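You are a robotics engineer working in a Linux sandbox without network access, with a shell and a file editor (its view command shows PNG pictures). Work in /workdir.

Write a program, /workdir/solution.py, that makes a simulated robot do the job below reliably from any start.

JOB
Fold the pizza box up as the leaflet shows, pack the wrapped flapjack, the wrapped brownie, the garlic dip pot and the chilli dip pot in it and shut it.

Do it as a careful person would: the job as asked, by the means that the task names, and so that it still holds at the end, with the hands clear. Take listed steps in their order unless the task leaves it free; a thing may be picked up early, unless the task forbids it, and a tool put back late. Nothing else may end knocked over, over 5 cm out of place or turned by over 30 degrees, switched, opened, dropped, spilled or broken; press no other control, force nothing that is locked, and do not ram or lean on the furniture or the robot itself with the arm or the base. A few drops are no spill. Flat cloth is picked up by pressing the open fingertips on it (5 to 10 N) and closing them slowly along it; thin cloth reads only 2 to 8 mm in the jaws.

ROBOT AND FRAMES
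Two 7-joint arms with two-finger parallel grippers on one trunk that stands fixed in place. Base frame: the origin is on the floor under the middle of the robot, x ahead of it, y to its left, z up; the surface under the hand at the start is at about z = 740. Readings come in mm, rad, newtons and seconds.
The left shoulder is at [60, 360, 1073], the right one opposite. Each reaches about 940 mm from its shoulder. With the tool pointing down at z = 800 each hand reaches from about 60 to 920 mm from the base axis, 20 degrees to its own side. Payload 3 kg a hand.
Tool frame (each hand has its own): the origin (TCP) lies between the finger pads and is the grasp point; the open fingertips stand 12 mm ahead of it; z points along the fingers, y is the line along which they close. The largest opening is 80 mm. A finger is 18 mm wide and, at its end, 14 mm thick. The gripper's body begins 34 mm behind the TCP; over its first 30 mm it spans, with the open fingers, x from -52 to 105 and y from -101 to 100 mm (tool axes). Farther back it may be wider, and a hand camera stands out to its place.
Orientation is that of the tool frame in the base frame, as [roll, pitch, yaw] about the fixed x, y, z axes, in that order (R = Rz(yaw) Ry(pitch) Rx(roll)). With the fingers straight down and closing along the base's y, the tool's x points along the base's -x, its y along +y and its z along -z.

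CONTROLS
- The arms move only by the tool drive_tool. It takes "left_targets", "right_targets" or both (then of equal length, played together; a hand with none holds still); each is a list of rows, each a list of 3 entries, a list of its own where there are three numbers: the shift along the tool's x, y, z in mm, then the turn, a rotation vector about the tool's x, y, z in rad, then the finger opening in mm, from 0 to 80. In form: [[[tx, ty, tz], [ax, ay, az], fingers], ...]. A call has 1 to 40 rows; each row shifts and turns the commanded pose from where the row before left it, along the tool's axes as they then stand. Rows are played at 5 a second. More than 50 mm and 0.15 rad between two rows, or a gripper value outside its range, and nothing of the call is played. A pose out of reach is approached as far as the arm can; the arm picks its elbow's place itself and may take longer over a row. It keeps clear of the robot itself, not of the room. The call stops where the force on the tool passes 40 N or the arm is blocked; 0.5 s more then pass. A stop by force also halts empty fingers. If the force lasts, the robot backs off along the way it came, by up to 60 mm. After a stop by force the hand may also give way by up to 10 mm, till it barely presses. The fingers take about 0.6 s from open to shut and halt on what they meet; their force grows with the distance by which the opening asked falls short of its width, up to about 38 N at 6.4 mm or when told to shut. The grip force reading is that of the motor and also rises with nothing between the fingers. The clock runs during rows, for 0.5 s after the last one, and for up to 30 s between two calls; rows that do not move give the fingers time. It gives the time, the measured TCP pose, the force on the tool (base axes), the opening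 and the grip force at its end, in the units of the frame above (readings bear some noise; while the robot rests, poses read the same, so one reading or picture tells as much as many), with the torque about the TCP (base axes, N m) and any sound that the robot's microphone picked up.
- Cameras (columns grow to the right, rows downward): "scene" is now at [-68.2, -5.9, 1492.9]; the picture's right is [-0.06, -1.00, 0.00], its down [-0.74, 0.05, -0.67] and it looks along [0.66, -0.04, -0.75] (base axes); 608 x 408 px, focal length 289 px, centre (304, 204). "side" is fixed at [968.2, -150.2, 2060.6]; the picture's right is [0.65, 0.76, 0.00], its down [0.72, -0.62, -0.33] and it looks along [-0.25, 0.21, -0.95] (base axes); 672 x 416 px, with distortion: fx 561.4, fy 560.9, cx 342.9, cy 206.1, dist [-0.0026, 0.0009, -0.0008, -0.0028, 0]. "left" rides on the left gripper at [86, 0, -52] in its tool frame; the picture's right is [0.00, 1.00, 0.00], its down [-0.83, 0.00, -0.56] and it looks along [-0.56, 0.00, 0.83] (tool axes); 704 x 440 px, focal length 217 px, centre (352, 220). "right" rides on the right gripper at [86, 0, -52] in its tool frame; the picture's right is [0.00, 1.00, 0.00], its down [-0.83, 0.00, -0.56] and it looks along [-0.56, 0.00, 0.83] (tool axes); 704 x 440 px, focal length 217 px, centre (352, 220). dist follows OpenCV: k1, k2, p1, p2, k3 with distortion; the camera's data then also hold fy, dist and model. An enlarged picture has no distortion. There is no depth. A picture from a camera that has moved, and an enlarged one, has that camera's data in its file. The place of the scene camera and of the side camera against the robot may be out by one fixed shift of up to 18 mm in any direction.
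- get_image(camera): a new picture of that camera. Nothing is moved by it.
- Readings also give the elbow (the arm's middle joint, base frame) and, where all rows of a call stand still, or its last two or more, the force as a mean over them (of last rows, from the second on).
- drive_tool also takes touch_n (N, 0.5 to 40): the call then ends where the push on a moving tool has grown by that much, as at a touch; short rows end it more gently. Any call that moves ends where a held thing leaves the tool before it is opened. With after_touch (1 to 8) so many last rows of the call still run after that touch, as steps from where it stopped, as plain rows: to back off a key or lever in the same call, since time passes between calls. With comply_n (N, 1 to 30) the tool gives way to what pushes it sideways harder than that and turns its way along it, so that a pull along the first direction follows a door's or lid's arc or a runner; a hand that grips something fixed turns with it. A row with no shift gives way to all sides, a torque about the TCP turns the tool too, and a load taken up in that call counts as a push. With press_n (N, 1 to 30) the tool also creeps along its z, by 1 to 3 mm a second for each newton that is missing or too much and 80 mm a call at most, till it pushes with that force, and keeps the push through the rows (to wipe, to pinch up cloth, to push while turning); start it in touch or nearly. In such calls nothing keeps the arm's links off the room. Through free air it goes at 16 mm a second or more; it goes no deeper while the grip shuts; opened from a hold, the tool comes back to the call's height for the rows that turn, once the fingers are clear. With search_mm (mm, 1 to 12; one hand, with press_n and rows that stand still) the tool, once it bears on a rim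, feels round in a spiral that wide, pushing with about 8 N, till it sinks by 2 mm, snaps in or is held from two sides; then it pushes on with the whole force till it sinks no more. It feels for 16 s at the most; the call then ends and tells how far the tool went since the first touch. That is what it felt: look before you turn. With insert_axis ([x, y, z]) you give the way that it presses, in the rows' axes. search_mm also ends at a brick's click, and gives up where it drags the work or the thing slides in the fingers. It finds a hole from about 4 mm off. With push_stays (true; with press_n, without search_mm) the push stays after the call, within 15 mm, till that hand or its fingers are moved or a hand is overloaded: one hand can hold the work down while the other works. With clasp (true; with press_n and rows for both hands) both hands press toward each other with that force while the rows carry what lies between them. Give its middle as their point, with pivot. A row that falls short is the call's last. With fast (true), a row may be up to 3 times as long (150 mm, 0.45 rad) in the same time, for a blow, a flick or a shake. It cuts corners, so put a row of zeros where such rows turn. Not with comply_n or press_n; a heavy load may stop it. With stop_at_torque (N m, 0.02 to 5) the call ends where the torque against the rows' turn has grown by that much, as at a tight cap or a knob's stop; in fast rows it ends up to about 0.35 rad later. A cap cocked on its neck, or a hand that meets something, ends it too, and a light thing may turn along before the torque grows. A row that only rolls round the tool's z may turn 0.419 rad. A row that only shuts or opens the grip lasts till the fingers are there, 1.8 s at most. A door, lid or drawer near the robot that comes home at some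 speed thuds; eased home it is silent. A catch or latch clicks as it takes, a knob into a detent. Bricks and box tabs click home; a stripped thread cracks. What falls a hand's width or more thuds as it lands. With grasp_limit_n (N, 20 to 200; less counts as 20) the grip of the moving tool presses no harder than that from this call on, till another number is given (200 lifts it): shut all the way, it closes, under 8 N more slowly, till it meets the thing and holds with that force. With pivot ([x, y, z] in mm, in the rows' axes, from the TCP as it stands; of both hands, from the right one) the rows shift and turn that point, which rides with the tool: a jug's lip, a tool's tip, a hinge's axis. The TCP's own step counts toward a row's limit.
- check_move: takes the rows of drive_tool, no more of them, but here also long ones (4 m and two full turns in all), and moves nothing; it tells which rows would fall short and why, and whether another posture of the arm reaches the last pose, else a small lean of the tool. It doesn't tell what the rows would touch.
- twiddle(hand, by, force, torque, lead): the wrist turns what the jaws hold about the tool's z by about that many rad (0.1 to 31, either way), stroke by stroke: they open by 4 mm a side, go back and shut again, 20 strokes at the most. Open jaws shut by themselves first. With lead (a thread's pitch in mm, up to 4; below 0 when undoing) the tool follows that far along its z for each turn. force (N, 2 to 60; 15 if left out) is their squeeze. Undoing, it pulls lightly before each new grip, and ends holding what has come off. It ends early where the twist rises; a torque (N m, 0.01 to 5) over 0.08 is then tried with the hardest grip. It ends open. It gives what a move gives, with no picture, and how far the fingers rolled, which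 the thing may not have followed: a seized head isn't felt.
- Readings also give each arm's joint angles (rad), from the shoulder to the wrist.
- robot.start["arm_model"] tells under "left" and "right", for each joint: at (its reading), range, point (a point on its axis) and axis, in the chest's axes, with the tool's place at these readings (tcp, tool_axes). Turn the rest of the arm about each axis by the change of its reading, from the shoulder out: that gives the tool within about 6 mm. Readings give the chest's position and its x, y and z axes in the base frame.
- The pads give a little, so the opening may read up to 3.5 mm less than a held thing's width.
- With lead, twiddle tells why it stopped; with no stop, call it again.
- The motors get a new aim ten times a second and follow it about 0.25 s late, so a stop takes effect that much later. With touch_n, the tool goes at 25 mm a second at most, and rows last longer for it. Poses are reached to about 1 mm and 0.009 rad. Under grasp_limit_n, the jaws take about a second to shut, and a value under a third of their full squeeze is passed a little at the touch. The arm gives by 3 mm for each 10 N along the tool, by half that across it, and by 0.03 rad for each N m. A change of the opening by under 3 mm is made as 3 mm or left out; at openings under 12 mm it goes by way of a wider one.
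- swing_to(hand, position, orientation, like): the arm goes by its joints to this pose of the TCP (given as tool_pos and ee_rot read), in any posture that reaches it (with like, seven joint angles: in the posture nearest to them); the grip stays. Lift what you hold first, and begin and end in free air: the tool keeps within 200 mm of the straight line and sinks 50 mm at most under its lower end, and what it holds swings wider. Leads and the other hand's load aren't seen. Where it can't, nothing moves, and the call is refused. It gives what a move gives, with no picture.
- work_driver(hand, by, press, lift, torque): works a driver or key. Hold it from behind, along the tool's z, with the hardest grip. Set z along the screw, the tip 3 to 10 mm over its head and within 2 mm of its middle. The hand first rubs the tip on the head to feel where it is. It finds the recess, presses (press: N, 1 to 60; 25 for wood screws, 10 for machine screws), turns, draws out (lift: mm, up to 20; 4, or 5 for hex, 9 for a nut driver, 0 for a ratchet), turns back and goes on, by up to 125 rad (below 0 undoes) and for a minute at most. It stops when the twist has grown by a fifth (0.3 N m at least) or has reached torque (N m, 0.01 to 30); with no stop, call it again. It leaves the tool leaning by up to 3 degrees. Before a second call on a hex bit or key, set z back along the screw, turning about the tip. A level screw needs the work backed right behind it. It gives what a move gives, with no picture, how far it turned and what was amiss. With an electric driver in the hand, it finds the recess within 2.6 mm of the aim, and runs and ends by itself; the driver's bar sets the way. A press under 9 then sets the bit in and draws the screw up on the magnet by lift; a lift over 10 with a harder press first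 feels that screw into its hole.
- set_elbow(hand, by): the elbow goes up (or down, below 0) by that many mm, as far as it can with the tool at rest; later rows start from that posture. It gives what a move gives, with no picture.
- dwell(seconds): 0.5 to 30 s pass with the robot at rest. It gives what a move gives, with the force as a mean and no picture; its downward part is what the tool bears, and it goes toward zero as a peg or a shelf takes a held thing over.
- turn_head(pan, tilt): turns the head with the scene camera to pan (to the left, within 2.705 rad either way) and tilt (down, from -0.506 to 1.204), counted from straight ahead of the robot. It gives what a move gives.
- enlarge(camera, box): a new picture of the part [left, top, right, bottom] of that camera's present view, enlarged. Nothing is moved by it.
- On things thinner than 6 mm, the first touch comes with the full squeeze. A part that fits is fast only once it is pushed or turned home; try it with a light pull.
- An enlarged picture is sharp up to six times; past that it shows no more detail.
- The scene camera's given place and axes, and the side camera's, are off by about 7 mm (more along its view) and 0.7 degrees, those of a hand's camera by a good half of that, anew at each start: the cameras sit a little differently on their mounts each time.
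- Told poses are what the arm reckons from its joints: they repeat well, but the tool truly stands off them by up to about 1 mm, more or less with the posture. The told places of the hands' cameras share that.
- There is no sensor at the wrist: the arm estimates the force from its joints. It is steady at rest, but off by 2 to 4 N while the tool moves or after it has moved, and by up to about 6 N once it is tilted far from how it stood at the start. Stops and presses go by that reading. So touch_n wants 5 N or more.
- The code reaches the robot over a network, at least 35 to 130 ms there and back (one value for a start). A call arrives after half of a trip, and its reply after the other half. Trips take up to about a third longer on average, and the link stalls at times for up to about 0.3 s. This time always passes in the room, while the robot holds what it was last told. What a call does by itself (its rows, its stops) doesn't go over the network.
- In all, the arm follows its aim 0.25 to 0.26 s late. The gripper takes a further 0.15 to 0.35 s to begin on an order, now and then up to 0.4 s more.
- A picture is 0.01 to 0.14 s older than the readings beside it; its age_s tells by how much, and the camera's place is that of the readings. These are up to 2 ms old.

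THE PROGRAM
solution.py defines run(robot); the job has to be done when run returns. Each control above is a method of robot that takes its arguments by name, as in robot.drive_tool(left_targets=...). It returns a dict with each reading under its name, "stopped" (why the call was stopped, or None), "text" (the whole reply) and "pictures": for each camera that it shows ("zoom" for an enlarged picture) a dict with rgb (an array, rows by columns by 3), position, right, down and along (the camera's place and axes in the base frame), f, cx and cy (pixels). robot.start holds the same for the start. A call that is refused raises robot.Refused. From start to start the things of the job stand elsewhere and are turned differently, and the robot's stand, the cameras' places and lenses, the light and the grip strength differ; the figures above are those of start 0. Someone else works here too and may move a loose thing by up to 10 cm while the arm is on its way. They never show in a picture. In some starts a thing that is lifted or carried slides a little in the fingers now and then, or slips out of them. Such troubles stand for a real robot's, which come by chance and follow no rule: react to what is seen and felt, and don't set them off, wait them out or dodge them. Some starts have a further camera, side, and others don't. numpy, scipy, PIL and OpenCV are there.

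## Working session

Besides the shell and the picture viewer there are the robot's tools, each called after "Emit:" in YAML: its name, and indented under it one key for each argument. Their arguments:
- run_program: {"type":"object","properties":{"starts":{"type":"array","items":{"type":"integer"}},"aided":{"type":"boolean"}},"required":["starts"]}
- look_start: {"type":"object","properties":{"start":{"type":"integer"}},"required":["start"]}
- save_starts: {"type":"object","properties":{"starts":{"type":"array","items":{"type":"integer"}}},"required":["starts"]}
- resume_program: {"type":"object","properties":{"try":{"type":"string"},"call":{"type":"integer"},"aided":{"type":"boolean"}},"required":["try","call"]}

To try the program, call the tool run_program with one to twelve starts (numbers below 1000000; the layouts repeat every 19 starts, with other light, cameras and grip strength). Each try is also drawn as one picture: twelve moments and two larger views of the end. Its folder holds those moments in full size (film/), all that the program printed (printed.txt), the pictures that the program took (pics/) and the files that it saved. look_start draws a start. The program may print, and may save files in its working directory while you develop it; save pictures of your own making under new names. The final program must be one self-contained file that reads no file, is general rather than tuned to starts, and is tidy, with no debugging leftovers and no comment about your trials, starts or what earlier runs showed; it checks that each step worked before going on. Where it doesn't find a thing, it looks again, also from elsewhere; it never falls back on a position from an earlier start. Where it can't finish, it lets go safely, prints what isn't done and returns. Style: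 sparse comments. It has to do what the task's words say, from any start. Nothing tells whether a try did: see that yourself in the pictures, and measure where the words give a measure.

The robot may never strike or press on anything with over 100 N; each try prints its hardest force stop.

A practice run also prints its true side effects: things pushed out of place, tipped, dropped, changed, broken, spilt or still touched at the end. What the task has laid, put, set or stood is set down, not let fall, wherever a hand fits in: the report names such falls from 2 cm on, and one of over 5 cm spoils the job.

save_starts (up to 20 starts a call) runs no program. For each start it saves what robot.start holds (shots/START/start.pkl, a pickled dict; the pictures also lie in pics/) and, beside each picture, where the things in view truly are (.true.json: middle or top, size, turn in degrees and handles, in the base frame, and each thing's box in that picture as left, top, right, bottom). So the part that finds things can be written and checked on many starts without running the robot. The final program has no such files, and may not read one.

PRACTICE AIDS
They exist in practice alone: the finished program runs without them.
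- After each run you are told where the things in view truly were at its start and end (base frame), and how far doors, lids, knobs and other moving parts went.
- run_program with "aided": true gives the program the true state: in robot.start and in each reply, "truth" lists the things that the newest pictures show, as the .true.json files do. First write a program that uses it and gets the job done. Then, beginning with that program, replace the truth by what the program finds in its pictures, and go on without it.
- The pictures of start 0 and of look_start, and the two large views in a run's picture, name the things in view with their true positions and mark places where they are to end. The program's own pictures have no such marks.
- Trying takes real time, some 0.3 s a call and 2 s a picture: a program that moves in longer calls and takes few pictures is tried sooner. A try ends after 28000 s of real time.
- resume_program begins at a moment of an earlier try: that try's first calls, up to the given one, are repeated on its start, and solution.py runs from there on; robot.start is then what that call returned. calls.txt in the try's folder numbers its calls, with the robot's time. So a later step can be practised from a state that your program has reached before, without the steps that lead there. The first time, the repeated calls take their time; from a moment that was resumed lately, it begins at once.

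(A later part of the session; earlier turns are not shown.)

```bash
cd /workdir && wc src/*; cat src/a_base*
```

```text
  238  1223  9740 src/a_base.py
   71   417  3164 src/b_model.py
  261  1676 13221 src/c_sight.py
  136   984  7523 src/d_plan.py
  234  1439 12284 src/e_bench.py
  501  3008 25188 src/f_job.py
 1441  8747 71120 total
"""Folds the pizza box as the leaflet shows, packs the bars and the pots in it and shuts it.

Lengths are in mm, angles in degrees. The box frame has its origin under the middle of the
base, x across the box, y toward the lid and z up.
"""
import re
from contextlib import suppress
from functools import partial
from itertools import zip_longest
from typing import NamedTuple

import cv2
import numpy as np
from numpy.linalg import norm
from scipy.spatial.transform import Rotation

TABLE = 740.0
HANDS = ('left', 'right')
HEADING = {'left': 115, 'right': 245}  # where the hand camera stands with the wrist mid-range
TIP = (0, 0, 12)
STILL = [(None, None, None)]


class Trouble(Exception):
    """A step did not go as planned."""


class OutOfReach(Trouble):
    """An arm fell short of a pose."""


class Lost(Exception):
    """A thing cannot be found."""


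def vec(*values):
    return np.array(values, float)


def sin(a):
    return np.sin(np.radians(a))


def cos(a):
    return np.cos(np.radians(a))


def wrap(a, span=360):
    return (a + span / 2) % span - span / 2


def rot_x(a):
    return np.array([[1, 0, 0], [0, cos(a), -sin(a)], [0, sin(a), cos(a)]])


def rot_y(a):
    return np.array([[cos(a), 0, sin(a)], [0, 1, 0], [-sin(a), 0, cos(a)]])


def rot_z(a):
    return np.array([[cos(a), -sin(a), 0], [sin(a), cos(a), 0], [0, 0, 1]])


def turned(rotvec):
    return Rotation.from_rotvec(rotvec).as_matrix()


def turn_between(start, end):
    return Rotation.from_matrix(start.T @ end).as_rotvec()


def down(head, lean=0, toward=None):
    """Fingers down, camera on the side `head`, wrist leaning to the side `toward`."""
    toward = head if toward is None else toward
    return rot_z(toward) @ rot_y(lean) @ rot_z(head - toward) @ np.diag([1., -1, -1])


class Frame:
    def __init__(self, origin, axes):
        self.origin, self.axes = np.asarray(origin, float), axes
        self.yaw = np.degrees(np.arctan2(axes[1, 0], axes[0, 0]))

    @staticmethod
    def flat(x, y, yaw, z=TABLE):
        return Frame((x, y, z), rot_z(yaw))

    @property
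    def place(self):
        return vec(*self.origin[:2], self.yaw)

    def point(self, p):
        return self.origin + np.asarray(p, float) @ self.axes.T

    def local(self, p):
        return (np.asarray(p, float) - self.origin) @ self.axes

    def sub(self, x, y, yaw=0):
        return Frame(self.point((x, y, 0)), self.axes @ rot_z(yaw))

    def hinged(self, pivot, rotation):
        """This frame after a turn about one of its points."""
        return Frame(self.point(pivot - rotation @ pivot), self.axes @ rotation)

    def __call__(self, p, rotation, opening=None, at=TIP):
        """The waypoint that puts the tool's point `at` on the point p of this frame."""
        rotation = self.axes @ rotation
        return self.point(p) - rotation @ np.asarray(at, float), rotation, opening


ROOM = Frame.flat(0, 0, 0)


class Arms:
    """Drives the hands through waypoints (position, rotation, opening); None keeps a value."""

    def __init__(self, robot):
        self.robot, self.reading, self.clicks = robot, robot.start, 0
        self.aim = {h: self.pose(h) for h in HANDS}
        self.grip = {h: float(np.clip(self.opening(h), 0, 80)) for h in HANDS}

    def pose(self, hand):
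        rotation = Rotation.from_euler('xyz', self.reading[hand + '_ee_rot']).as_matrix()
        return vec(*self.reading[hand + '_tool_pos']), rotation

    def tip(self, hand):
        position, rotation = self.pose(hand)
        return position + rotation @ TIP

    def force(self, hand):
        return vec(*self.reading.get(hand + '_mean force', self.reading[hand + '_ft_force']))

    def load(self, hand):
        return norm(self.force(hand))

    def opening(self, hand):
        return self.reading[hand + '_opening']

    def wait(self, seconds):
        self.reading = self.robot.dwell(seconds=seconds)

    def spread(self, ways, step):
        """One waypoint for each row; the hands reach their n-th waypoints together."""
        rows = {hand: [(*self.aim[hand], self.grip[hand])] for hand in ways}
        for stage in zip_longest(*ways.values(), fillvalue=STILL[0]):
            legs = {}
            for hand, goal in zip(ways, stage):
                p, rotation, _ = last = rows[hand][-1]
                q, end, grip = [old if new is None else new for old, new in zip(last, goal)]
                legs[hand] = p, rotation, q - p, turn_between(rotation, end), float(np.clip(grip, 0, 80))
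            n = 1 + int(max(max(norm(leg[2]) / step, norm(leg[3]) / .145) for leg in legs.values()) - 1e-6)
            for hand, (p, rotation, shift, turn, grip) in legs.items():
                rows[hand] += [(p + shift * k, rotation @ turned(turn * k), grip) for k in np.arange(1, n + 1) / n]
        return {hand: way[1:] for hand, way in rows.items()}

    def go(self, ways, step=45, **options):
        """Plays the ways together. Raises Trouble where a hand is stopped or falls short."""
        rows, targets = self.spread(ways, step), {}
        for hand, way in rows.items():
            targets[hand + '_targets'] = [
                [((q - p) @ rotation).tolist(), turn_between(rotation, end).tolist(), grip]
                for (p, rotation, *_), (q, end, grip) in zip([self.aim[hand], *way], way[:40])]
        self.reading = self.robot.drive_tool(**targets, **options)
        text, stopped = self.reading['text'], self.reading['stopped'] or ''
        self.clicks += sum(line.count('click') for line in text.split('\n') if line.startswith('heard'))
        played = min(40, len(way))
        for hand, way in rows.items():
            *self.aim[hand], self.grip[hand] = way[played - 1]
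        short = re.search(r'out of reach.*?row (\d+).*short by ([\d.]+) mm and ([\d.]+) rad', text)
        if stopped or short:
            idle = {hand: [(*self.aim[hand], None)] * len(way) for hand in HANDS if hand not in ways}
            self.aim.update({hand: self.pose(hand) for hand in (HANDS if stopped else ways)})
            if 'left the tool' in stopped and self.grip['left' if 'left hand' in stopped else 'right']:
                played = min(played, int(re.search(r'row (\d+)', stopped)[1])) - 1
                rows.update(idle)
            elif not stopped and float(short[2]) < 3 and float(short[3]) < .1:
                played = int(short[1])
            else:
                raise Trouble(stopped) if stopped else OutOfReach('a pose is out of reach')
        if played < len(way):
            self.go({hand: way[played:] for hand, way in rows.items()}, step, **options)

    def up(self, hand, height):
        p, rotation = self.aim[hand]
        rise = max(0, TABLE + height - (p + rotation @ TIP)[2])
        return [(p + (0, 0, rise * k), rotation, None) for k in (.4, 1)]

    def travel(self, goals, height, land=True):
        """Lifts the hands, takes them across, turning each wrist the way it can go, and lowers them."""
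        ways = {}
        for hand, (goal, end, opening) in goals.items():
            way = self.up(hand, height)
            p, rotation, _ = way[-1]
            over = goal + (0, 0, max(0, TABLE + height - (goal + end @ TIP)[2]))
            a, b = [HEADING[hand] + wrap(np.degrees(np.arctan2(r[0, 1], -r[1, 1])) - HEADING[hand])
                    for r in (rotation, end)]
            half = rotation @ turned(turn_between(rotation, end) / 2) if abs(a - b) < 120 else down((a + b) / 2)
            ways[hand] = way + [((p + over) / 2, half, opening), (over, end, opening)]
            ways[hand] += [(goal + (over - goal) * k, end, opening) for k in (.2, .06, 0)] * land
        self.go(ways)
        for hand in () if land else goals:
            (p, rotation), (q, end) = self.aim[hand], self.pose(hand)
            if norm(p - q) > 3 or norm(turn_between(rotation, end)) > .03:
                self.aim[hand] = q, end

    def untwist(self, hand):
        """Brings the elbow back on top if the arm has wound itself up."""
        joints, (p, rotation) = self.reading[hand + '_joint angles'], self.aim[hand]
        twist = max(abs(joints[0] - joints[2]) / 2, abs(joints[4]))
        if twist > .8 or abs(joints[1] * joints[2]) > .25 or joints[5] < 0:
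            with suppress(self.robot.Refused):
                self.reading = self.robot.swing_to(
                    hand=hand, position=p.tolist(), orientation=Rotation.from_matrix(rotation).as_euler('xyz').tolist(),
                    like=[0, 0, 0, 2.2, 0, .9, joints[6]])
                self.aim[hand] = self.pose(hand)

    def press(self, hands, newtons):
        """Lowers hands that hover just over the card until each pushes with that force."""
        def lowered(hand, by):
            return self.aim[hand][0] - (0, 0, by), self.aim[hand][1], None
        free = {h: self.force(h)[2] for h in hands}
        self.go({h: [lowered(h, by) for by in np.linspace(3, 5 + newtons / 3, 3 + int(newtons / 5))] + STILL * 2
                 for h in hands}, step=5)
        for _ in range(6):
            lack = {h: newtons + free[h] - self.force(h)[2] for h in hands}
            if max(map(abs, lack.values())) < 3.5:
                return
            self.go({h: [lowered(h, np.clip(lack[h] / 2.6, -4, 4))] + STILL * 2 for h in hands})
        raise Trouble('no firm touch')

    def bear(self, hand, pose, depth, newtons):
        """Goes to pose(depth), and deeper, until the hand pushes sideways with that force; returns the depth."""
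        for _ in range(4):
            self.go({hand: [pose(depth)] + STILL * 2}, step=5)
            lack = newtons - norm(self.force(hand)[:2])
            if lack < 2:
                return depth
            depth += min(3.5, lack / 1.2)
        raise Trouble('no hold on the edge')
```

```bash
cd /workdir && cat src/f_job.py
```

```text
GRIP_HEIGHT = 6  # of the fingertips over the food's underside
CARRY_HEIGHT, SHUT_HEIGHT = 55, 49  # of the fingertips over the table
FINGERS = np.array([(x * (8.7 + .04 * k), y * (14 + .22 * k), -k) for x in (1, -1) for y in (1, -1) for k in (0, 24)])


def at_edge(hinge, side, angle, radius, lean=0, rise=0):
    """The corner of an open pad on the free edge of a side, as that swings about the hinge's y."""
    tip = radius * cos(angle), 0, radius * sin(angle) + rise
    return hinge(tip, rot_y(lean) @ down(-10 * side), 80, (-8.5, -40 * side, 12))


def within(low, high):
    return lambda *angles: low < min(angles) and max(angles) < high


class Grip(NamedTuple):
    frame: Frame
    heading: float
    shift: float  # from the middle of the food, along it
    room: float


class Job(Bench):
    def ease_side(self, side):
        """One hand holds the side down; the other lifts the rest of the blank by its far edge."""
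        arms, holder, worker = self.arms, *HANDS[::side]
        far = self.angle(('side', -side))
        outward, inward = [self.box.sub(91.5 * side, -72, 90 + turn * side) for turn in (-90, 90)]

        def holding(z):
            return outward((17, 5 * side, z), down(0, 12, 90 * side), 0)

        def arc(angle, depth, rise=0):
            return at_edge(inward, -side, angle, 183 + 39.3 * cos(far) - depth, angle / 4, rise)

        def seat(depth):
            arms.go({worker: [arc(0, -6, 4), arc(0, -5, -1), arc(0, depth, -1)]}, step=5)
            return depth if far > 5 else arms.bear(worker, partial(arc, 1), depth, 15)
        self.approach({holder: holding(11), worker: arc(0, -12, 12)})
        arms.press([holder], 18)
        depth, top = (seat(6), 35) if far > 5 else (seat(10), 33)
        if far <= 5:  # a small lift leaves a flat edge just off the table, which gives a deeper hold
            arms.go({worker: [arc(a, depth) for a in (2, 3.5, 5, 8, 11, 11, 8, 5, 3, 1.5, 1, 1)] + [arc(1, 0)]})
            depth = seat(10)
        arms.go({worker: [arc(a, depth) for a in (2, 3.5, *np.linspace(5, top, 12))]})
        arms.wait(3)
        arms.go({worker: [arc(a, depth) for a in (29, 24, 19, 15, 11, 8)] + [arc(7, 0), arc(7, -12)]}, step=15)
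        arms.go({holder: [holding(16)]}, step=3)
        self.expect({('side', side): 10})

    def raise_side(self, side):
        """One hand holds the base; the other bends the side well over, so that it springs back upright."""
        arms, worker, holder = self.arms, *HANDS[::side]
        start, hinge = min(self.angle(('side', side)), 90), self.box.sub(91.5 * side, -72, 90 - 90 * side)

        def beside(depth, above=0):
            return at_edge(hinge, side, 0, 39.3 * cos(start) - depth, 0, max(1.5, 39.3 * sin(start) - 6) + above)

        def arc(angle, depth=0):
            radius, lean, rise = [np.interp(angle, (18, 26, 34, 43, 52, 62), values) for values in (
                (39 - depth, 39 - depth, 39 - depth, 37 - depth / 2, 35, 32.3),
                (0, 2, 6, 11, 16, 20), (-5, -6, -6, -6, -6, 0))]
            return at_edge(hinge, side, angle, radius, lean, rise)
        self.approach({holder: hinge((-116, 0, 11), down(180, 18), 0), worker: beside(-12, 10)})
        arms.press([holder], 18)
        arms.go({worker: [beside(-6)]}, step=5)
        depth = arms.bear(worker, beside, 6, 12) if start < 20 else 4
        arms.go({worker: [arc(a, depth) for a in (18, 26, 34, 43, 52, *np.linspace(62, 148, 8)) if a > start + 3]})
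        for top in range(152, 173, 4):
            arms.go({worker: [arc(top)] + STILL * 2})
            if arms.load(worker) > 19:
                break
        arms.wait(4)
        arms.go({worker: [arc(a) for a in np.linspace(top - 15, 65, 4)] + [at_edge(hinge, side, 46, 54, 20)]})
        self.expect({('side', side): 90, ('front ear', side): -28, ('back ear', side): -28})

    def fold_ears(self, ear):
        arms, end = self.arms, 1 if ear == 'back ear' else -1
        worker, holder = HANDS[::end]
        starts = {side: min(-25, self.angle((ear, side))) for side in (1, -1) if self.angle((ear, side)) < 65}
        first = max(starts)

        def pushing(side, angle, gap=0):
            turn = end * side
            rotation = down(90 * turn, 10)
            along, out = vec(-sin(angle), turn * cos(angle), 0), vec(cos(angle), turn * sin(angle), 0)
            tip = (6, 0, 16) + 33 * along + (1.4 + gap - (FINGERS @ rotation.T @ out).min()) * out
            return self.box.sub(91.5 * side, 93.3 * end, 90 - 90 * side)(tip, rotation, 0)
        self.approach({holder: self.box((0, -55 * end, 10), down(-90 * end, 12), 0),
                       worker: pushing(first, starts[first], 8)})
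        arms.press([holder], 12)
        for side, start in starts.items():
            if side != first:
                arms.travel({worker: pushing(side, start, 8)}, 65)
            arms.go({worker: [pushing(side, a) for a in np.linspace(start + 10, 154, 10)]})
            arms.wait(4)
            arms.go({worker: [pushing(side, a, gap) for a, gap in ((135, 0), (110, 0), (85, 3))]})
            self.expect({(ear, side): 90})

    def tip_over(self, tip, rotation, crease, angle, **holder):
        """Pinches a wall and tips the box over a crease of its base, which bends that crease against the table."""
        def tipped(a, sink=0):
            frame = self.box.hinged(vec(0, crease, CARD / 2), rot_x(-np.sign(crease) * a))
            p, goal, _ = frame(tip, rotation)
            return p - (0, 0, sink), goal, None
        self.approach({'left': self.box(tip, rotation, 36), **holder})
        self.pinch('left', tipped(0))
        if holder:
            self.arms.press(holder, 12)
        angles = np.linspace(0, angle, int(angle / 7) + 2)
        self.arms.go({'left': [tipped(a, 1) for a in angles[1:]]})
        self.arms.wait(3)
        self.arms.go({'left': [tipped(a) for a in angles[-2::-1]] + [(None, None, 36)] + STILL})

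    def ease_front(self):
        self.tip_over((92, 55, 14), down(90, 20), -96.5, 34, right=self.box((0, -113, 12), down(270, 20), 0))
        self.expect({'front': 15})

    def hold_base(self, goal):
        self.approach({'left': self.box((30, 62, 11), down(90, 18), 0), 'right': goal})
        self.arms.press(['left'], 18)

    def raise_front(self):
        wide, start = 83.5, self.angle('front')

        def pushing(x, z):
            return self.box.sub(-20, -96.5, -90)((x, 0, z), down(0, 7), 0, (-8.7, 0, 12))

        def arc(angle, gap=-4):
            return pushing(wide * cos(angle) + gap, max(6, wide * sin(angle) - 16))
        self.hold_base(pushing(wide * cos(start) + 12, 14 + wide * sin(start) / 2))
        self.arms.go({'right': [arc(start, 8), *map(arc, np.linspace(start, 75, 9)), pushing(0, 68)]}, step=8)
        self.arms.wait(2)
        self.arms.go({'right': [pushing(38, 65), pushing(68, 65), pushing(74, 100)]}, step=15)
        self.expect({'front': 46})

    def on_front(self, out, z, opening, lean=0, finger=1):
        """The tip of a pad (1 the inner, -1 the outer, 0 midway) in line with one of the front wall's tabs."""
        return self.box.sub(-49, -96.5, -90)((out, 0, z), down(-90, lean, 0), opening, (0, finger * opening / 2, 12))

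    def roll_front(self):
        """The back of one finger stands the wall up and tips it over; the jaws then close on it."""
        arms, pad, start, curled = self.arms, self.on_front, self.angle('front'), self.angle('inner') > 20

        def edge(angle, gap=0):
            return pad(83.5 * cos(angle) + 14 + gap, 83.5 * sin(angle) - 11, 50)

        def back(angle, gap=0):
            return pad(39 * cos(angle) + 1.4 + gap, 39 * sin(angle) - 6, 80, 18, -1)

        def curling(angle):
            out, lean = -6.8 - 32.5 * cos(angle) - 1.4 * sin(angle), np.interp(angle, (0, 65), (12, 0))
            z = 40.5 - 32.5 * sin(angle) + 1.4 * cos(angle) - np.interp(angle, (55, 75), (3, 0))
            return pad(out, z, (2.5 - out + 3 * (angle < 20)) / cos(lean), lean)
        self.hold_base(back(start, 12) if curled else edge(start, 12))
        if curled:
            arms.go({'right': [*map(back, np.linspace(start, 92, 4)), pad(1, 34, 46, 18, -1)] + STILL}, step=7)
        else:
            arms.go({'right': [*map(edge, np.linspace(start, 68, 3)), pad(30, 77, 50), pad(15, 81, 50)]}, step=10)
            way = [pad(14 - 41 * sin(a) + 1.4 * cos(a), 40.5 + 41 * cos(a) + 1.4 * sin(a), 50, a / 6)
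                   for a in (10, 20, 30, 40, 48, 55)]
            arms.go({'right': way + [pad(-31, 55, 50, 12), pad(-39.5, 40, 50, 12)]}, step=7)
        self.expect({'front': 52, 'top': 55, 'inner': 45})
        for angle in (15, 30, 45, 55, 65, 75):
            arms.go({'right': [curling(angle)]}, step=6)
            if arms.load('right') > 28:
                raise Trouble('the wall jams')
            if angle == 30:
                arms.go({'left': arms.up('left', 60) + [self.box((30, 220, 100), down(90, 18))]})
        self.latch_tabs()

    def latch_tabs(self):
        """Pinches the double wall and rocks it: outward frees tabs that jam on the base, inward clicks them home."""
        arms = self.arms

        def astride(lean, opening=0, z=11):
            return self.on_front(-3.4 + lean / 14, z, opening, lean, 0)
        arms.clicks = 0
        arms.go({'right': [astride(0)] + STILL * 6})
        for lean in (-4, -8, -12, 12, 0, -6, -12, -16, 16, 0, -8, -14, -20):
            arms.go({'right': [astride(lean)] + STILL * 2})
            if arms.clicks > 1:
                self.expect({'front': 89.5, 'top': 80, 'inner': 99})
                break
        opening = 30 if arms.clicks > 1 else 70
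        arms.go({'right': [astride(0, opening)] + STILL * 2 + [astride(0, opening, 55)]})

    def raise_back(self):
        self.tip_over((0, -93.1, 16), down(180), 96.5, 90)
        self.expect({'back': 32})

    def on_lid(self, x, y, opening, **angles):
        """The left hand in line with the lid's flap, with these angles at the creases."""
        return self.box.bent(angles).panels['flap']((x, y, CARD / 2), rot_x(-90) @ down(180), opening)

    def fold_wing(self, side):
        """The left hand holds the lid up; a finger of the right one pushes the wing over and flat."""
        arms, rest = self.arms, self.angle('back')
        held = next((a for a in (36, 40, 44) if spare_reach(*at_wing(a), self.box.place[None]) > 20), 48)

        def holding(y, opening, back=rest):
            return self.on_lid(50 * side, y, opening, back=back, flap=0)

        def pad(x, z):
            lid = self.box.bent({'back': held}).panels['lid']
            return lid((side * (86.5 + x), 270, CARD / 2 + z), down(-90, 15, 90 - 90 * side), 80, (0, -40 * side, 12))

        def edge(a, push):
            return pad(31.5 * cos(a) - 2.1 - push * cos(15), 31.5 * sin(a) - 7.7 + push * sin(15))

        def face(a, radius=25):
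            return pad(radius * cos(a) + 1.4 * sin(a), radius * sin(a) - 1.4 * cos(a))
        self.approach({'left': holding(385, 50), 'right': pad(50, 70)})
        arms.go({'left': [holding(305, 50)]})
        self.pinch('left', holding(305, 0))
        arms.go({'left': [holding(305, 0, a) for a in np.linspace(rest, held, 5)[1:]]})
        arms.go({'right': [edge(0, -8)]})
        arms.go({'right': [edge(0, 0), edge(0, 3)] + STILL}, step=4)
        arms.go({'right': [edge(a, 3) for a in (4, 8, 16, 24, 24, 34, 46, 58, 70, 70)]
                 + [face(a) for a in (90, 105, 120, 135, 150, 160)]})
        for z in (4, -1, -4, -7, -10):
            arms.go({'right': [pad(-24, z)] + STILL})
            if arms.load('right') > 14:
                break
        arms.wait(1)
        arms.go({'right': [face(160), face(135), face(110), face(85, 27), pad(15, 45), pad(15, 80)]})
        arms.go({'left': [holding(305, 0, a) for a in np.linspace(held, rest, 5)[1:]]
                 + [(None, None, 50)] + STILL + [holding(385, 50)]})
        self.expect({('wing', side): 98})

    def fold_flap(self):
        """Bends it part of the way only: it has to spring against the front wall to keep the lid shut."""
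        arms, start = self.arms, self.angle('flap')
        self.approach({'left': self.on_lid(0, 385, 40)})
        arms.go({'left': [self.on_lid(0, 330.3, 40)]})
        self.pinch('left', self.on_lid(0, 330.3, 0))
        arms.go({'left': [self.on_lid(0, 330.3, 0, flap=a) for a in np.linspace(start, 112, 15)[1:]]})
        arms.wait(4)
        arms.go({'left': [self.on_lid(0, 330.3, 0, flap=a) for a in np.linspace(112, 66, 7)[1:]]
                 + [(None, None, 24)] + STILL + [self.on_lid(0, 380, 24, flap=66)]})
        self.expect({'flap': 64})

    def grip(self, name):
        """Bars are taken across, pots from any side, so that the fingers keep clear of other food and the walls."""
        item, (length, width) = self.food[name], FOOD[name].size
        fingers = [(x, side * (width / 2 + y), 0) for x in (-10, 0, 10) for y in (7, 16, 26) for side in (1, -1)]

        def option(heading, shift):
            frame = Frame(item.origin, rot_z(heading - 180)).sub(shift, 0)
            tips = frame.point(fingers)
            gaps = [-FOOD[key].depth(FOOD[key].size, *other.local(tips).T[:2]).max()
                    for key, other in self.food.items() if key != name]
            walls = ((np.abs(self.box.local(tips)[:, :2]).max(1) - 91) * (-1 if self.in_box(item) else 1)).min() - 4
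            return Grip(frame, heading, shift, min(10, walls, *gaps))
        if FOOD[name].round:
            options = [option(heading, 0) for heading in range(170, 351, 5)]
        else:
            options = [option(260 + wrap(item.yaw - 260, 180), shift) for shift in np.linspace(-.3, .3, 13) * length]
        return max(options, key=lambda grip: grip.room - abs(grip.heading - 250) / 30 - abs(grip.shift) / 5)

    def spot(self, name):
        x, y, yaw = FOOD[name].spot
        return Frame(self.box.point((x, y, CARD)), self.box.axes @ rot_z(yaw))

    def in_place(self, name):
        """While more is to come it has to keep to its spot; after that, only clear of the wings and the flap."""
        item, food, spot = self.food[name], FOOD[name], self.spot(name)
        if self.outside():
            return max(norm(item.origin - spot.origin), np.ptp(food.size) * abs(sin(item.yaw - spot.yaw))) < 8
        rim = self.box.point(np.pad(patch((-77, 77, -79, 94)), ((0, 0), (0, 1))))
        return food.depth(food.size, *item.local(rim).T[:2]).max() < 0

    def track(self, name):
        """Brings the right hand over it and makes sure of its place."""
        for _ in range(4):
            item = self.see_food(name, self.food[name], self.grip(name).heading)
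            steady = item is not None and norm((item.origin - self.food[name].origin)[:2]) < 12
            self.food[name] = item or self.find_food(name)
            if steady:
                return
        raise Trouble('it is not where it was')

    def pick_up(self, place, width):
        arms = self.arms

        def above(z):
            return place((0, 0, z), down(180), width + 14)
        arms.go({'right': [above(70), above(50)] + STILL}, step=15)
        arms.go({'right': [above(GRIP_HEIGHT)] + STILL}, step=15, touch_n=10)
        arms.go({'right': [(None, None, 0)] + STILL * 2}, grasp_limit_n=20)
        if not width - 16 < arms.opening('right') < width + 5:
            raise Trouble('it is not in the jaws')

    def set_down(self, place, width):
        """Lowers the food until something bears it, and opens past its widest part: a pot may be held under its rim."""
        arms = self.arms

        def at(z):
            return place((0, 0, GRIP_HEIGHT + z), down(180))
        arms.travel({'right': at(0)}, CARRY_HEIGHT, land=False)
        arms.go({'right': [at(13)] + STILL * 2}, step=15)
        free = arms.force('right')[2]
        for z in (8, 4, 0):
            arms.go({'right': [at(z)] + STILL * 2})
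            if arms.force('right')[2] - free > 6:
                break
        arms.go({'right': [(None, None, width + 8)] + STILL * 2})
        arms.go({'right': [at(40), at(80)]}, step=25, grasp_limit_n=200)

    def nudge(self, name):
        """Draws food that lies too near a wall toward its spot, with a fingertip on its top."""
        arms, item = self.arms, self.food[name]
        way = (self.spot(name).origin - item.origin) * (1, 1, 0)
        way *= min(1, 25 / norm(way))
        self.approach({'right': ROOM(item.origin + (0, 0, FOOD[name].height + 6 - TABLE), down(250), 0)})
        arms.press(['right'], 5)
        arms.go({'right': [(arms.aim['right'][0] + way, None, None)] + STILL}, step=4)
        arms.go({'right': arms.up('right', 85)})

    def stow(self, name):
        arms, width = self.arms, FOOD[name].size[1]
        self.track(name)
        grip = self.grip(name)
        if grip.room < -6 and self.in_box(self.food[name]):
            self.nudge(name)
            raise Trouble('it lay too near a wall')
        goal = self.spot(name).sub(grip.shift, 0)
        self.pick_up(grip.frame, width)
        try:
            arms.go({'right': arms.up('right', CARRY_HEIGHT)}, step=15)
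            arms.travel({'right': goal((0, 0, 0), down(180))}, CARRY_HEIGHT, land=False)
            self.glance(HANDS)
            self.set_down(goal, width)
        except Trouble:
            arms.wait(1.5)
            if arms.grip['right'] == 0 and arms.opening('right') > 30:
                self.set_down(grip.frame, width)
            raise
        self.food[name] = self.spot(name)
        self.track(name)
        if not self.in_place(name):
            raise Trouble('it does not lie in its place')

    def outside(self):
        return [name for name, item in self.food.items() if not self.in_box(item)]

    def pack(self, name):
        """Packs it, but first what leaves the fingers no room beside it."""
        for key in [key for key in self.outside() if key != name] + [name]:
            self.track(key)
        while not self.in_place(name):
            self.stow(max([name, *self.outside()], key=lambda key: min(3, self.grip(key).room)))

    def count_food(self):
        for name in FOOD:
            self.pack(name)

    def lid_pose(self, back, lid, y, lean, opening=0, shift=0):
        """The left hand's forward finger on the outside of the lid, with these angles at the creases."""
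        box, outer = self.box, 14 * (90 - lid > lean)
        spot = box.local(box.bent({'back': back, 'lid': lid}).panels['lid'].point((0, y + outer * (opening > 0), 0)))
        return box(spot + (0, shift, 0), down(180, lean, 90), opening, (0, -opening / 2 - outer, 12))

    def tucking(self, y, z=50):
        return self.box((0, y, z), down(270, np.interp(y, (-82, -60), (20, 27))), 0, (-8.7, 0, 12))

    def lower_lid(self):
        """The left hand brings the lid down while the right one first holds the box, then tucks the flap in."""
        arms, tucking, back, lid = self.arms, self.tucking, self.angle('back'), self.angle('lid')
        near, far = 205.6, 135.6 + 90 / sin(max(lid, 32))

        def wall(opening):
            return self.box((-91.5, -58, 24), down(270, 18), opening)

        def behind(back, lid, lean, y=far):
            return self.lid_pose(back, lid, y, lean)

        def astride(lid, lean=26, shift=3):
            return self.lid_pose(90, lid, near, lean, 80, shift)

        def bring(angle, tries):
            """The arm gives, so it is aimed further until its reading shows the lid at this angle."""
            aim, finger = angle, (0, -40, 12)
            for _ in range(tries):
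                arms.go({'left': [astride(aim)] + STILL * 2}, step=5)
                lag = (Frame(*arms.pose('left')).point(finger) - Frame(*astride(angle)[:2]).point(finger))[2] / 1.2
                if lag < .8:
                    return True
                aim += min(lag, 3)
        self.approach({'left': self.lid_pose(back + 3, lid, 400, 30), 'right': wall(20)})
        self.pinch('right', wall(0))
        arms.go({'left': [behind(back - 8, lid, 53, 350), behind(back - 8, lid, 53)]})
        arms.go({'left': [behind(a, lid, np.interp(a, (40, 90), (53, 45))) for a in np.linspace(back, 90, 9)]
                 + [behind(90, a, 45) for a in np.linspace(lid, max(lid, 32), 5)[1:]]})
        lid = max(lid, 32) + 3
        arms.go({'left': [behind(90, lid - 2, 42, .84 * far + .16 * near), behind(90, lid - 1, 38, (far + near) / 2),
                          self.lid_pose(90, lid, near, 34, 40), astride(lid, 32, 0)] + STILL}, step=20)
        arms.go({'right': [wall(20)] + STILL})
        arms.go({'right': [self.box((-91.5, -72, 70), down(270, 20)), self.box((-60, -190, 80), down(270, 20), 0),
                           tucking(-160, 60)]})
        arms.go({'left': [astride(a, np.interp(a, (35, 60), (32, 26)), np.interp(a, (35, 70), (0, 3)))
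                          for a in np.linspace(lid, 75, 8)[1:]]})
        if not bring(78.5, 3):
            raise Trouble('the lid does not come down')
        arms.go({'right': [tucking(-115)]})
        arms.go({'right': [tucking(-82)]}, step=5)
        if not bring(83, 5):
            arms.go({'left': [astride(65)]}, step=5)
            raise Trouble('the flap does not go in')
        arms.go({'right': [tucking(-100), tucking(-120, 75)]}, step=12)
        arms.go({'right': [tucking(-60, 84), tucking(-60, 66)]})
        arms.go({'right': [tucking(-60, SHUT_HEIGHT)]}, step=4)
        arms.go({'left': [astride(65, shift=12), self.box((0, 120, 130), down(180, 25, 90))]})

    def shut_lid(self):
        if self.angle('back') + self.angle('lid') < 165:
            self.lower_lid()
        else:
            self.approach({'right': self.tucking(-60, 85)})
            self.arms.go({'right': [self.tucking(-60, SHUT_HEIGHT)]}, step=4)
        self.arms.wait(3)
        self.arms.go({'right': [self.tucking(-60, 60)]}, step=4)
        self.expect({'back': 87, 'lid': 93, 'flap': 86})

    def steps(self):
        """Each step: its name, the room it needs, its action, the creases it bends and a test of their angles."""
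        both = ('right', 1), ('left', -1)
        return [
            *[(f'{name} side eased', FOR_SIDES, partial(self.ease_side, side), [('side', side)], within(6, 105))
              for name, side in both],
            *[(f'{name} side up', FOR_SIDES, partial(self.raise_side, side), [('side', side)], within(78, 105))
              for name, side in both],
            *[(f'{ear}s in', FOR_WALLS, partial(self.fold_ears, ear), [(ear, 1), (ear, -1)], within(65, 180))
              for ear in ('back ear', 'front ear')],
            ('front wall eased', FOR_WALLS, self.ease_front, ['front'], within(5, 100)),
            ('front wall up', FOR_WALLS, self.raise_front, ['front'], within(33, 100)),
            ('front wall rolled over', FOR_WALLS, self.roll_front, ['front'], within(80, 100)),
            ('back wall up', FOR_LID, self.raise_back, ['back'], within(24, 100)),
            *[(f'{name} wing in', FOR_LID, partial(self.fold_wing, side), [('wing', side)], within(75, 125))
              for name, side in both],
            ('flap in', FOR_LID, self.fold_flap, ['flap'], within(45, 100)),
            *[(f'{name} packed', FOR_LID, partial(self.pack, name)) for name in FOOD],
            ('food counted', FOR_LID, self.count_food),
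            ('lid shut', FOR_LID, self.shut_lid, ['back', 'lid'], lambda back, lid: back > 78 and back + lid > 173),
        ]

    def carry_out(self, name, needs, action, creases=(), test=None):
        """Tries the step until the cameras show that it has worked. Steps without creases check themselves."""
        self.table.reserve = 0
        for _ in range(4):
            try:
                self.settle(needs)
                action()
                if not creases:
                    return True
            except Trouble as trouble:
                print(f'{name}: {trouble}')
                self.table.reserve += 12 * isinstance(trouble, OutOfReach)
                self.let_go()
            self.survey(*creases)
            if creases and test(*map(self.angle, creases)):
                return True
        return False

    def clear_blank(self):
        cover, home = covered(self.calibrate(), self.box), self.box.origin
        for _ in range(5):
            try:
                if len(cover) < 8 or not self.uncover(cover, home):
                    return
            except Trouble as trouble:
                print(f'clearing the blank: {trouble}')
                self.let_go()
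            cover = covered(self.calibrate(), self.box)
        raise Trouble('something lies on the blank')

    def start(self):
        self.clear_blank()
        for name in FOOD:
            self.find_food(name)
        self.survey()


def run(robot):
    job = Job(robot)
    steps = job.steps()
    try:
        job.start()
        while steps and job.carry_out(*steps[0]):
            del steps[0]
    except Lost as thing:
        print(f'Cannot find {thing}.')
    except Exception as trouble:
        print(f'Stopped: {trouble}')
    if steps:
        job.let_go()
        print('Not done: ' + ', '.join(step[0] for step in steps))
    else:
        print('The box is folded, packed and shut.')
```

```bash
cd /workdir && cat src/e_bench.py src/b_model.py
```

```text
class Bench:
    """Keeps track of the box and the food, and brings the box to where the hands can work on it."""

    def __init__(self, robot):
        self.robot, self.arms, self.table = robot, Arms(robot), Table()
        self.errors = {camera: np.zeros(6) for camera in ('scene', *HANDS)}
        self.whites, self.food = {}, {}
        self.box = Box((550, 150, 0), {})

    def angle(self, crease):
        return self.box.fold.get(crease, 0)

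    def expect(self, angles):
        self.box = self.box.bent(angles)

    def view(self, camera, part=None):
        reply = self.robot.get_image(camera=camera) if part is None else self.robot.enlarge(camera=camera, box=part)
        view = View(camera, reply['pictures'][camera if part is None else 'zoom'],
                    self.arms.pose(camera)[1] if camera in HANDS else np.eye(3),
                    self.errors[camera], self.whites.get(camera), robot_solids(self.arms, camera))
        self.whites[camera] = view.white
        return view

    def clear_height(self):
        return max(75, max(solid[:, 2].max() for solid in self.box.solids()) - TABLE + 35)

    def overhead(self, x, y, turn=90):
        """Poses high over this point from which both hand cameras see the table."""
        return {'left': ROOM((x, y + 140, 250), down(180 - turn)), 'right': ROOM((x, y - 140, 250), down(180 + turn))}

    def parked(self, hand):
        y = self.box.origin[1]
        return ROOM((430, y + 380, 250), down(150)) if hand == 'left' else ROOM((430, y - 400, 230), down(270))

    def calibrate(self):
        """Finds the flat blank and, from it, how the cameras sit on their mounts. Returns the views."""
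        self.robot.turn_head(pan=.15, tilt=.85)
        for shift in (0, 50, -50):
            views = []
            for x, turn in ((480, 0), (600, 175), (540, 90)):
                self.arms.travel(self.overhead(x, 140 + shift, turn), 200)
                views += [self.view(hand) for hand in HANDS]
            self.scene = self.view('scene')
            self.errors = {camera: np.zeros(6) for camera in self.errors}
            box, _ = fit([self.scene], search(self.scene, self.box, range(-180, 180, 4)))
            self.box, _ = fit(views + [self.scene], box, errors=self.errors, reaches=(45, 30, 20, 12, 6, 4, 3))
            if min(agreement([view], self.box) for view in views) > .7:
                return views + [self.scene]
        raise Lost('the flat box')

    def measure(self, views, box, creases):
        """Fits the box to the views; if that is poor, starts again from other angles at the creases."""
        best = box, 0
        for guess in [box] + [box.bent({crease: angle}) for crease in creases for angle in (90, 0, 45)]:
            guess, _ = fit(views, guess)
            for crease in creases:
                guess = scan(views, guess, crease, range(-60 if 'ear' in crease[0] else 0, 131, 4))
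            guess, doubt = fit(views, guess, list(guess.fold), reaches=(10, 6, 4, 3))
            best = max(best, (guess, agreement(views, guess) * (doubt < 2)), key=lambda found: found[1])
            if best[1] > .9:
                break
        return best

    def posts(self, shift):
        """A point beside the box, from which its creases show end on, and one over it."""
        x, y = self.box.origin[0], np.clip(self.box.origin[1], 40, 260) + shift
        beside = (min(x + 190, 630), min(y + 80, 270)) if self.angle('back') > 20 else (max(x - 170, 410), y)
        return [beside, (np.clip(x, 500, 570), y)]

    def survey(self, *creases):
        """Finds the box and measures these creases."""
        for shift, least in ((0, .82), (0, .82), (60, .76), (-60, .7)):
            views = []
            for post in self.posts(shift)[not creases:]:
                self.arms.travel(self.overhead(*post), self.clear_height())
                for hand in HANDS:
                    self.arms.untwist(hand)
                views += [self.view(hand) for hand in HANDS]
            self.scene = self.view('scene')
            found = self.measure(views, self.box, creases)
            if found[1] < .88:
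                box = search(self.scene, self.box, self.box.yaw + np.arange(-60, 61, 4))
                found = max(self.measure(views, fit(views + [self.scene], box)[0], creases), found, key=lambda f: f[1])
            self.box = found[0]
            if found[1] > least:
                return self.table.update(self.scene, self.box, self.food.values())
        raise Lost('the box')

    def glance(self, hands):
        """Checks, from where the hands are, that the box has not been moved."""
        views = [self.view(hand) for hand in hands]
        box, _ = fit(views, self.box, list(self.box.fold), leeway=(4, 4, 1.5), reaches=(10, 6, 4, 3))
        if agreement(views, box) < .65 or norm((box.place - self.box.place) * (1, 1, 2)) > 8:
            raise Trouble('the box is not where it was')

    def approach(self, goals):
        """Brings hands over their goals, looks once more and lowers them. An idle hand is parked."""
        idle = {hand: self.parked(hand) for hand in HANDS if hand not in goals}
        self.arms.travel({**idle, **goals}, self.clear_height(), land=False)
        self.glance(goals)
        self.arms.go({hand: [goal] + STILL for hand, goal in goals.items()}, step=20, touch_n=15)

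    def pinch(self, hand, goal, least=1.5, most=16):
        self.arms.go({hand: [(*goal[:2], 0)] + STILL * 2})
        if not least < self.arms.opening(hand) < most:
            raise Trouble('the card is not in the jaws')

    def let_go(self):
        """Opens the jaws, wide for springy card and a little for food, and draws both hands back."""
        arms = self.arms
        wider = {hand: np.interp(arms.opening(hand), (1, 1.5, 30, 36), (0, 70, 70, 61)) for hand in HANDS}
        with suppress(Trouble):
            arms.go({hand: [(None, None, max(wider[hand], arms.grip[hand]))] + STILL * 3 for hand in HANDS},
                    grasp_limit_n=200)
        back = {hand: [(p - 50 * rotation[:, 2], None, None)] for hand, (p, rotation) in arms.aim.items()}
        try:
            arms.go(back, step=15)
        except Trouble:
            for hand in HANDS:
                with suppress(Trouble):
                    arms.go({hand: back[hand]}, step=15)

    def settle(self, needs):
        """Moves the box, if it has to, to a place that suits the work."""
        for _ in range(6):
            goal = self.table.better_place(needs, self.box)
            if goal is None:
                return
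            try:
                (self.carry if self.angle(('side', 1)) > 70 else self.slide)(goal)
            except Trouble as trouble:
                print(f'moving the box: {trouble}')
                self.let_go()
            self.survey()

    def lead(self, hands, route):
        """Takes the box along the route with the hands that are on it."""
        arms = self.arms
        held = {hand: (self.box.local(arms.aim[hand][0]), self.box.axes.T @ arms.aim[hand][1]) for hand in hands}
        ways = {hand: [Frame.flat(*place)(*held[hand], at=(0, 0, 0)) for place in route] for hand in hands}
        try:
            arms.go({hand: way[1:] for hand, way in ways.items()}, step=10 if len(hands) > 1 else 25)
        finally:
            off = sum(norm([waypoint[0] - arms.pose(hand)[0] for waypoint in ways[hand]], axis=1) for hand in hands)
            self.box = self.box.at(route[off.argmin()])

    def slide(self, goal):
        """Slides the flat blank under a fingertip of each hand."""
        turn = wrap(goal[2] - self.box.yaw)
        route = self.table.route(self.box, goal)[:int(12 * min(1, 85 / max(abs(turn), 1))) + 1]
        self.approach({hand: self.box(*pose, 0) for hand, pose in self.table.press_points(route).items()})
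        self.arms.press(HANDS, 11)
        self.lead(HANDS, route)

    def carry(self, goal):
        """Slides the box by a wall."""
        tip, rotation = ((0, -93.1, 16), down(180)) if self.angle('front') > 80 else ((92.5, 0, 16), down(90))
        self.approach({'left': self.box(tip, rotation, 36)})
        self.pinch('left', self.box(tip, rotation))
        self.lead(['left'], self.table.route(self.box, goal, [('left', tip, rotation)]))
        self.arms.go({'left': [(None, None, 36)] + STILL})

    def uncover(self, cover, home):
        """Draws off the cloth that lies on these points of the blank's rim. Returns whether there was any.

        A fingertip in a slot holds the blank. It first drags both back from `home`, so that the
        pull leaves the cloth near its old place.
        """
        arms, points = self.arms, self.box.local(cover)[:, :2]
        slot = vec(np.copysign(49.5, points[:, 0].mean()), -91.5)
        far = norm(points - slot, axis=1)
        way = np.average(points - slot, 0, (far.max() + 1 - far) ** 2)
        line = self.box.sub(*slot, np.degrees(np.arctan2(way[1], way[0])))
        outward = line.axes[:, 0]
        back, side = np.clip(30 - (home - self.box.origin) @ outward, 0, 60), np.copysign(1, outward[1])
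        puller, holder = HANDS if side > 0 else HANDS[::-1]

        def pinching(x, z=15, opening=0):
            return line((norm(way) - back + x, 0, z), down(0, 20, 180), opening)

        def hooking(x, z=0):
            return arms.aim[holder][0] + line.axes @ (x, 0, z), None, None
        self.approach({holder: line((0, 0, 7), down(90 * side, 20, 180), 0, (0, -14 * side, 12)),
                       puller: pinching(0, 100, 80)})
        arms.press([holder], 11)
        arms.go({holder: [hooking(-back)] + STILL}, step=3)
        self.box = self.box.at(self.box.place - back * outward)
        arms.go({puller: [pinching(0, 11, 80)] + STILL}, step=15, touch_n=15)
        arms.go({puller: [pinching(0, 11)] + STILL * 2})
        held, slack = arms.opening(puller) > 1, arms.force(puller)
        for x in range(6, 97, 6) if held else ():
            sink = 1.5 * (arms.force(holder)[2] < 6)
            arms.go({puller: [pinching(x)] + STILL * 2, holder: [hooking(0, -sink)]}, step=3)
            pull = (slack - arms.force(puller)) @ outward
            if pull > 24 or pull < 5 and x > np.ptp(far) + 20:
                break
        arms.go({puller: [(None, None, 60)] + STILL * 2})
        arms.go({holder: [hooking(3, 6), hooking(3, 35)], puller: arms.up(puller, 35)}, step=4)
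        return held

    def find_food(self, name):
        """Looks for it with the head, then from above with the right hand."""
        corners = self.scene.pixels(block((250, 850), (-420, 380), (TABLE, TABLE)))
        part = np.clip([*corners.min(0), *corners.max(0)], 0, self.scene.size[::-1] * 2).tolist()
        for post in (None, (480, -120), (600, -220), (480, -300), (400, -20), (520, 100)):
            if post:
                self.arms.travel({'left': self.parked('left'), 'right': ROOM((*post, 270), down(180))}, 240)
            view = self.view('right') if post else self.view('scene', part)
            item, score = match_food(view, FOOD[name], Frame.flat(550, -20, 0, TABLE + BOARD), 400, 2.5,
                                     range(-90, 90, 15))
            if score > .75:
                self.food[name] = item
                return item
        raise Lost('the ' + name)

    def see_food(self, name, guess, heading):
        """Its place near the guess as the right hand sees it, or None. Glare may hide it from one side."""
        food = FOOD[name]
        for aside in (0, 60, -60):
            post = Frame.flat(*guess.origin[:2], heading)((0, aside, 85), down(0), food.size[1] + 14)
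            self.arms.travel({'left': self.parked('left'), 'right': post}, 85, land=False)
            view = self.view('right')
            item, _ = match_food(view, food, guess, 30, 1.5, range(-30, 31, 5))
            floor = CARD if self.in_box(item) else BOARD if on_board(view, food, item) else 0
            sight = item.point((0, 0, food.height)) - view.eye.origin
            under = item.origin + sight * (TABLE + floor - item.origin[2]) / sight[2]
            item, score = match_food(view, food, Frame(under, item.axes), 3, .5, range(-4, 5))
            if score > .78:
                return item

    def in_box(self, item):
        return np.abs(self.box.local(item.origin)[:2]).max() < 85


def mirrored(x, y):
    """A symmetrical outline from its right half."""
    return list(zip(x, y)) + [(-a, b) for a, b in zip(x, y)][::-1]


def prism(outline, low, high):
    return np.array([(x, y, z) for z in (low, high) for x, y in outline], float)


def block(xs, ys, zs):
    return prism([(x, y) for x in xs for y in ys], *zs)


def border(outline, gap):
    """Points along a convex outline, each with the direction that leads out of it."""
    corners, found = vec(*outline), []
    for a, b in zip(corners, np.roll(corners, -1, 0)):
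        length = norm(b - a)
        out = vec(b[1] - a[1], a[0] - b[0]) / length
        out *= np.sign(out @ (a - corners.mean(0)))
        count = int(length / gap)
        found += [(*(a + (b - a) * (i + .5) / count), *out) for i in range(count)]
    return np.array(found)


# name: parent, a point of the crease, the heading from the crease onto the panel, the flat outline
PANELS = {
    'base': (None, None, None, mirrored((91.5, 91.5), (-96.5, 96.5))),
    'front': ('base', (0, -96.5), -90, mirrored((93, 93), (-135.6, -96.5))),
    'top': ('front', (0, -135.6), -90, mirrored((90, 90), (-142.4, -135.6))),
    'inner': ('top', (0, -142.4), -90, mirrored((86.5, 89.5), (-180, -142.4))),
    'back': ('base', (0, 96.5), 90, mirrored((92, 92), (96.5, 135.6))),
    'lid': ('back', (0, 135.6), 90, mirrored((88, 88), (135.6, 318.3))),
    'flap': ('lid', (0, 318.3), 90, mirrored((82.7, 71.3), (318.3, 349))),
}
for _side, _heading in ((1, 0), (-1, 180)):
    for _name, _parent, _crease, _toward, _outline in (
            ('side', 'base', (91.5, 0), _heading, ((91.5, -93.3), (130.8, -93.3), (130.8, 93.3), (91.5, 93.3))),
            ('front ear', ('side', _side), (0, -93.3), -90,
             ((94, -93.3), (128.7, -93.3), (128.7, -125), (119, -143.5), (94, -143.5))),
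            ('back ear', ('side', _side), (0, 93.3), 90,
             ((94, 93.3), (128.7, 93.3), (128.7, 121), (119, 139.5), (94, 139.5))),
            ('wing', 'lid', (86.5, 0), _heading,
             ((86.5, 140), (99, 146), (110, 158), (118.5, 175), (118.5, 300), (86.5, 312)))):
        PANELS[_name, _side] = (_parent, (_side * _crease[0], _crease[1]), _toward,
                                [(_side * x, y) for x, y in _outline])
CARD = 2.8
SLABS = {name: prism(panel[3], 0, CARD) for name, panel in PANELS.items()}
BORDERS = {name: border(panel[3], 5) for name, panel in PANELS.items()}


class Box(Frame):
    """The place of the box and the angle of each of its creases."""

    def __init__(self, place, fold):
        super().__init__((*place[:2], TABLE), rot_z(place[2]))
        self.fold, self.panels = fold, {}
        for name, (parent, crease, heading, _) in PANELS.items():
            self.panels[name] = self if parent is None else self.panels[parent].hinged(
                vec(*crease, CARD / 2), rot_z(heading) @ rot_y(-fold.get(name, 0)) @ rot_z(-heading))

    def at(self, place):
        return Box(place, self.fold)

    def bent(self, angles):
        return Box(self.place, {**self.fold, **angles})

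    def solids(self):
        return [frame.point(SLABS[name]) for name, frame in self.panels.items()]
```

```bash
cd /workdir && sed -n '225,390p' runs/100_start190/calls.txt | cut -c1-150
```

```text
225 361.9 s get_image
226 362.0 s get_image
227 365.1 s drive_tool
228 365.2 s get_image
229 365.2 s get_image
230 368.8 s drive_tool
231 370.3 s drive_tool
232 372.3 s drive_tool
233 373.9 s drive_tool
234 377.4 s dwell
235 379.8 s drive_tool
236 383.2 s drive_tool
237 383.2 s get_image
238 383.3 s get_image
239 385.7 s drive_tool
240 385.8 s get_image
241 385.9 s get_image
242 385.9 s get_image
243 388.8 s drive_tool
244 388.9 s get_image
245 389.0 s get_image
246 392.6 s drive_tool
247 394.7 s drive_tool
248 399.7 s drive_tool
249 402.2 s dwell
250 404.4 s drive_tool
251 407.4 s drive_tool
252 407.4 s get_image
253 407.5 s get_image
254 409.9 s drive_tool
255 409.9 s get_image
256 410.0 s get_image
257 410.1 s get_image
258 414.5 s drive_tool
259 414.6 s get_image
260 414.7 s get_image
261 419.0 s drive_tool
262 421.2 s drive_tool
263 423.8 s drive_tool
264 427.3 s drive_tool
265 428.3 s drive_tool
266 429.7 s drive_tool
267 430.5 s drive_tool
268 432.3 s drive_tool
269 433.6 s drive_tool
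270 438.0 s drive_tool
271 438.1 s get_image
272 438.1 s get_image
273 440.5 s drive_tool
274 440.6 s get_image
275 440.7 s get_image
276 440.8 s get_image
277 445.4 s drive_tool
278 445.4 s get_image
279 445.5 s get_image
280 449.6 s drive_tool
281 451.8 s drive_tool
282 455.5 s drive_tool
283 456.3 s drive_tool
284 458.0 s drive_tool
285 459.5 s drive_tool
286 461.2 s drive_tool
287 462.7 s drive_tool
288 463.9 s drive_tool
289 465.2 s drive_tool
290 466.5 s drive_tool
291 468.4 s drive_tool
292 469.6 s drive_tool
293 470.7 s drive_tool
294 471.9 s drive_tool
295 473.4 s drive_tool
296 475.3 s drive_tool
297 476.5 s drive_tool
298 477.6 s drive_tool
299 478.8 s drive_tool
300 480.5 s drive_tool
301 481.9 s drive_tool
302 483.0 s drive_tool
303 484.2 s drive_tool
304 485.3 s drive_tool
305 487.1 s drive_tool
306 491.4 s drive_tool
307 491.5 s get_image
308 491.6 s get_image
309 494.0 s drive_tool
310 494.0 s get_image
311 494.1 s get_image
312 494.2 s get_image
313 497.4 s drive_tool
314 497.4 s get_image
315 501.6 s drive_tool
316 503.6 s drive_tool
317 506.7 s drive_tool
318 508.1 s drive_tool
319 511.1 s drive_tool
320 511.1 s get_image
321 511.2 s get_image
322 511.3 s get_image
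323 515.7 s drive_tool
324 515.8 s get_image
325 515.9 s get_image
326 520.5 s drive_tool
327 522.6 s drive_tool
328 525.2 s drive_tool
329 527.0 s drive_tool
330 528.3 s drive_tool
331 532.7 s drive_tool
332 532.7 s get_image
333 532.8 s get_image
334 535.2 s drive_tool
335 535.3 s get_image
336 535.4 s get_image
337 535.5 s get_image
338 538.6 s drive_tool
339 538.7 s get_image
340 542.8 s drive_tool
341 544.4 s drive_tool
342 547.4 s drive_tool
343 548.7 s drive_tool
344 551.7 s drive_tool
345 551.7 s get_image
346 551.8 s get_image
347 551.9 s get_image
348 556.3 s drive_tool
349 556.3 s get_image
350 556.4 s get_image
351 560.7 s drive_tool
352 562.9 s drive_tool
353 565.8 s drive_tool
354 567.8 s drive_tool
355 568.7 s drive_tool
356 569.7 s drive_tool
357 572.2 s drive_tool
358 573.6 s drive_tool
359 574.4 s drive_tool
360 575.1 s drive_tool
361 575.9 s drive_tool
362 577.9 s drive_tool
363 579.0 s drive_tool
364 580.1 s drive_tool
365 581.3 s drive_tool
366 582.9 s drive_tool
367 584.2 s drive_tool
368 585.4 s drive_tool
369 586.6 s drive_tool
370 588.2 s drive_tool
371 590.0 s drive_tool
372 591.3 s drive_tool
373 592.5 s drive_tool
374 593.6 s drive_tool
375 594.8 s drive_tool
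376 596.5 s drive_tool
377 601.2 s drive_tool
378 601.5 s get_image
379 601.6 s get_image
380 603.9 s drive_tool
381 604.0 s get_image
382 604.1 s get_image
383 604.2 s get_image
384 605.9 s drive_tool
385 607.3 s drive_tool
```

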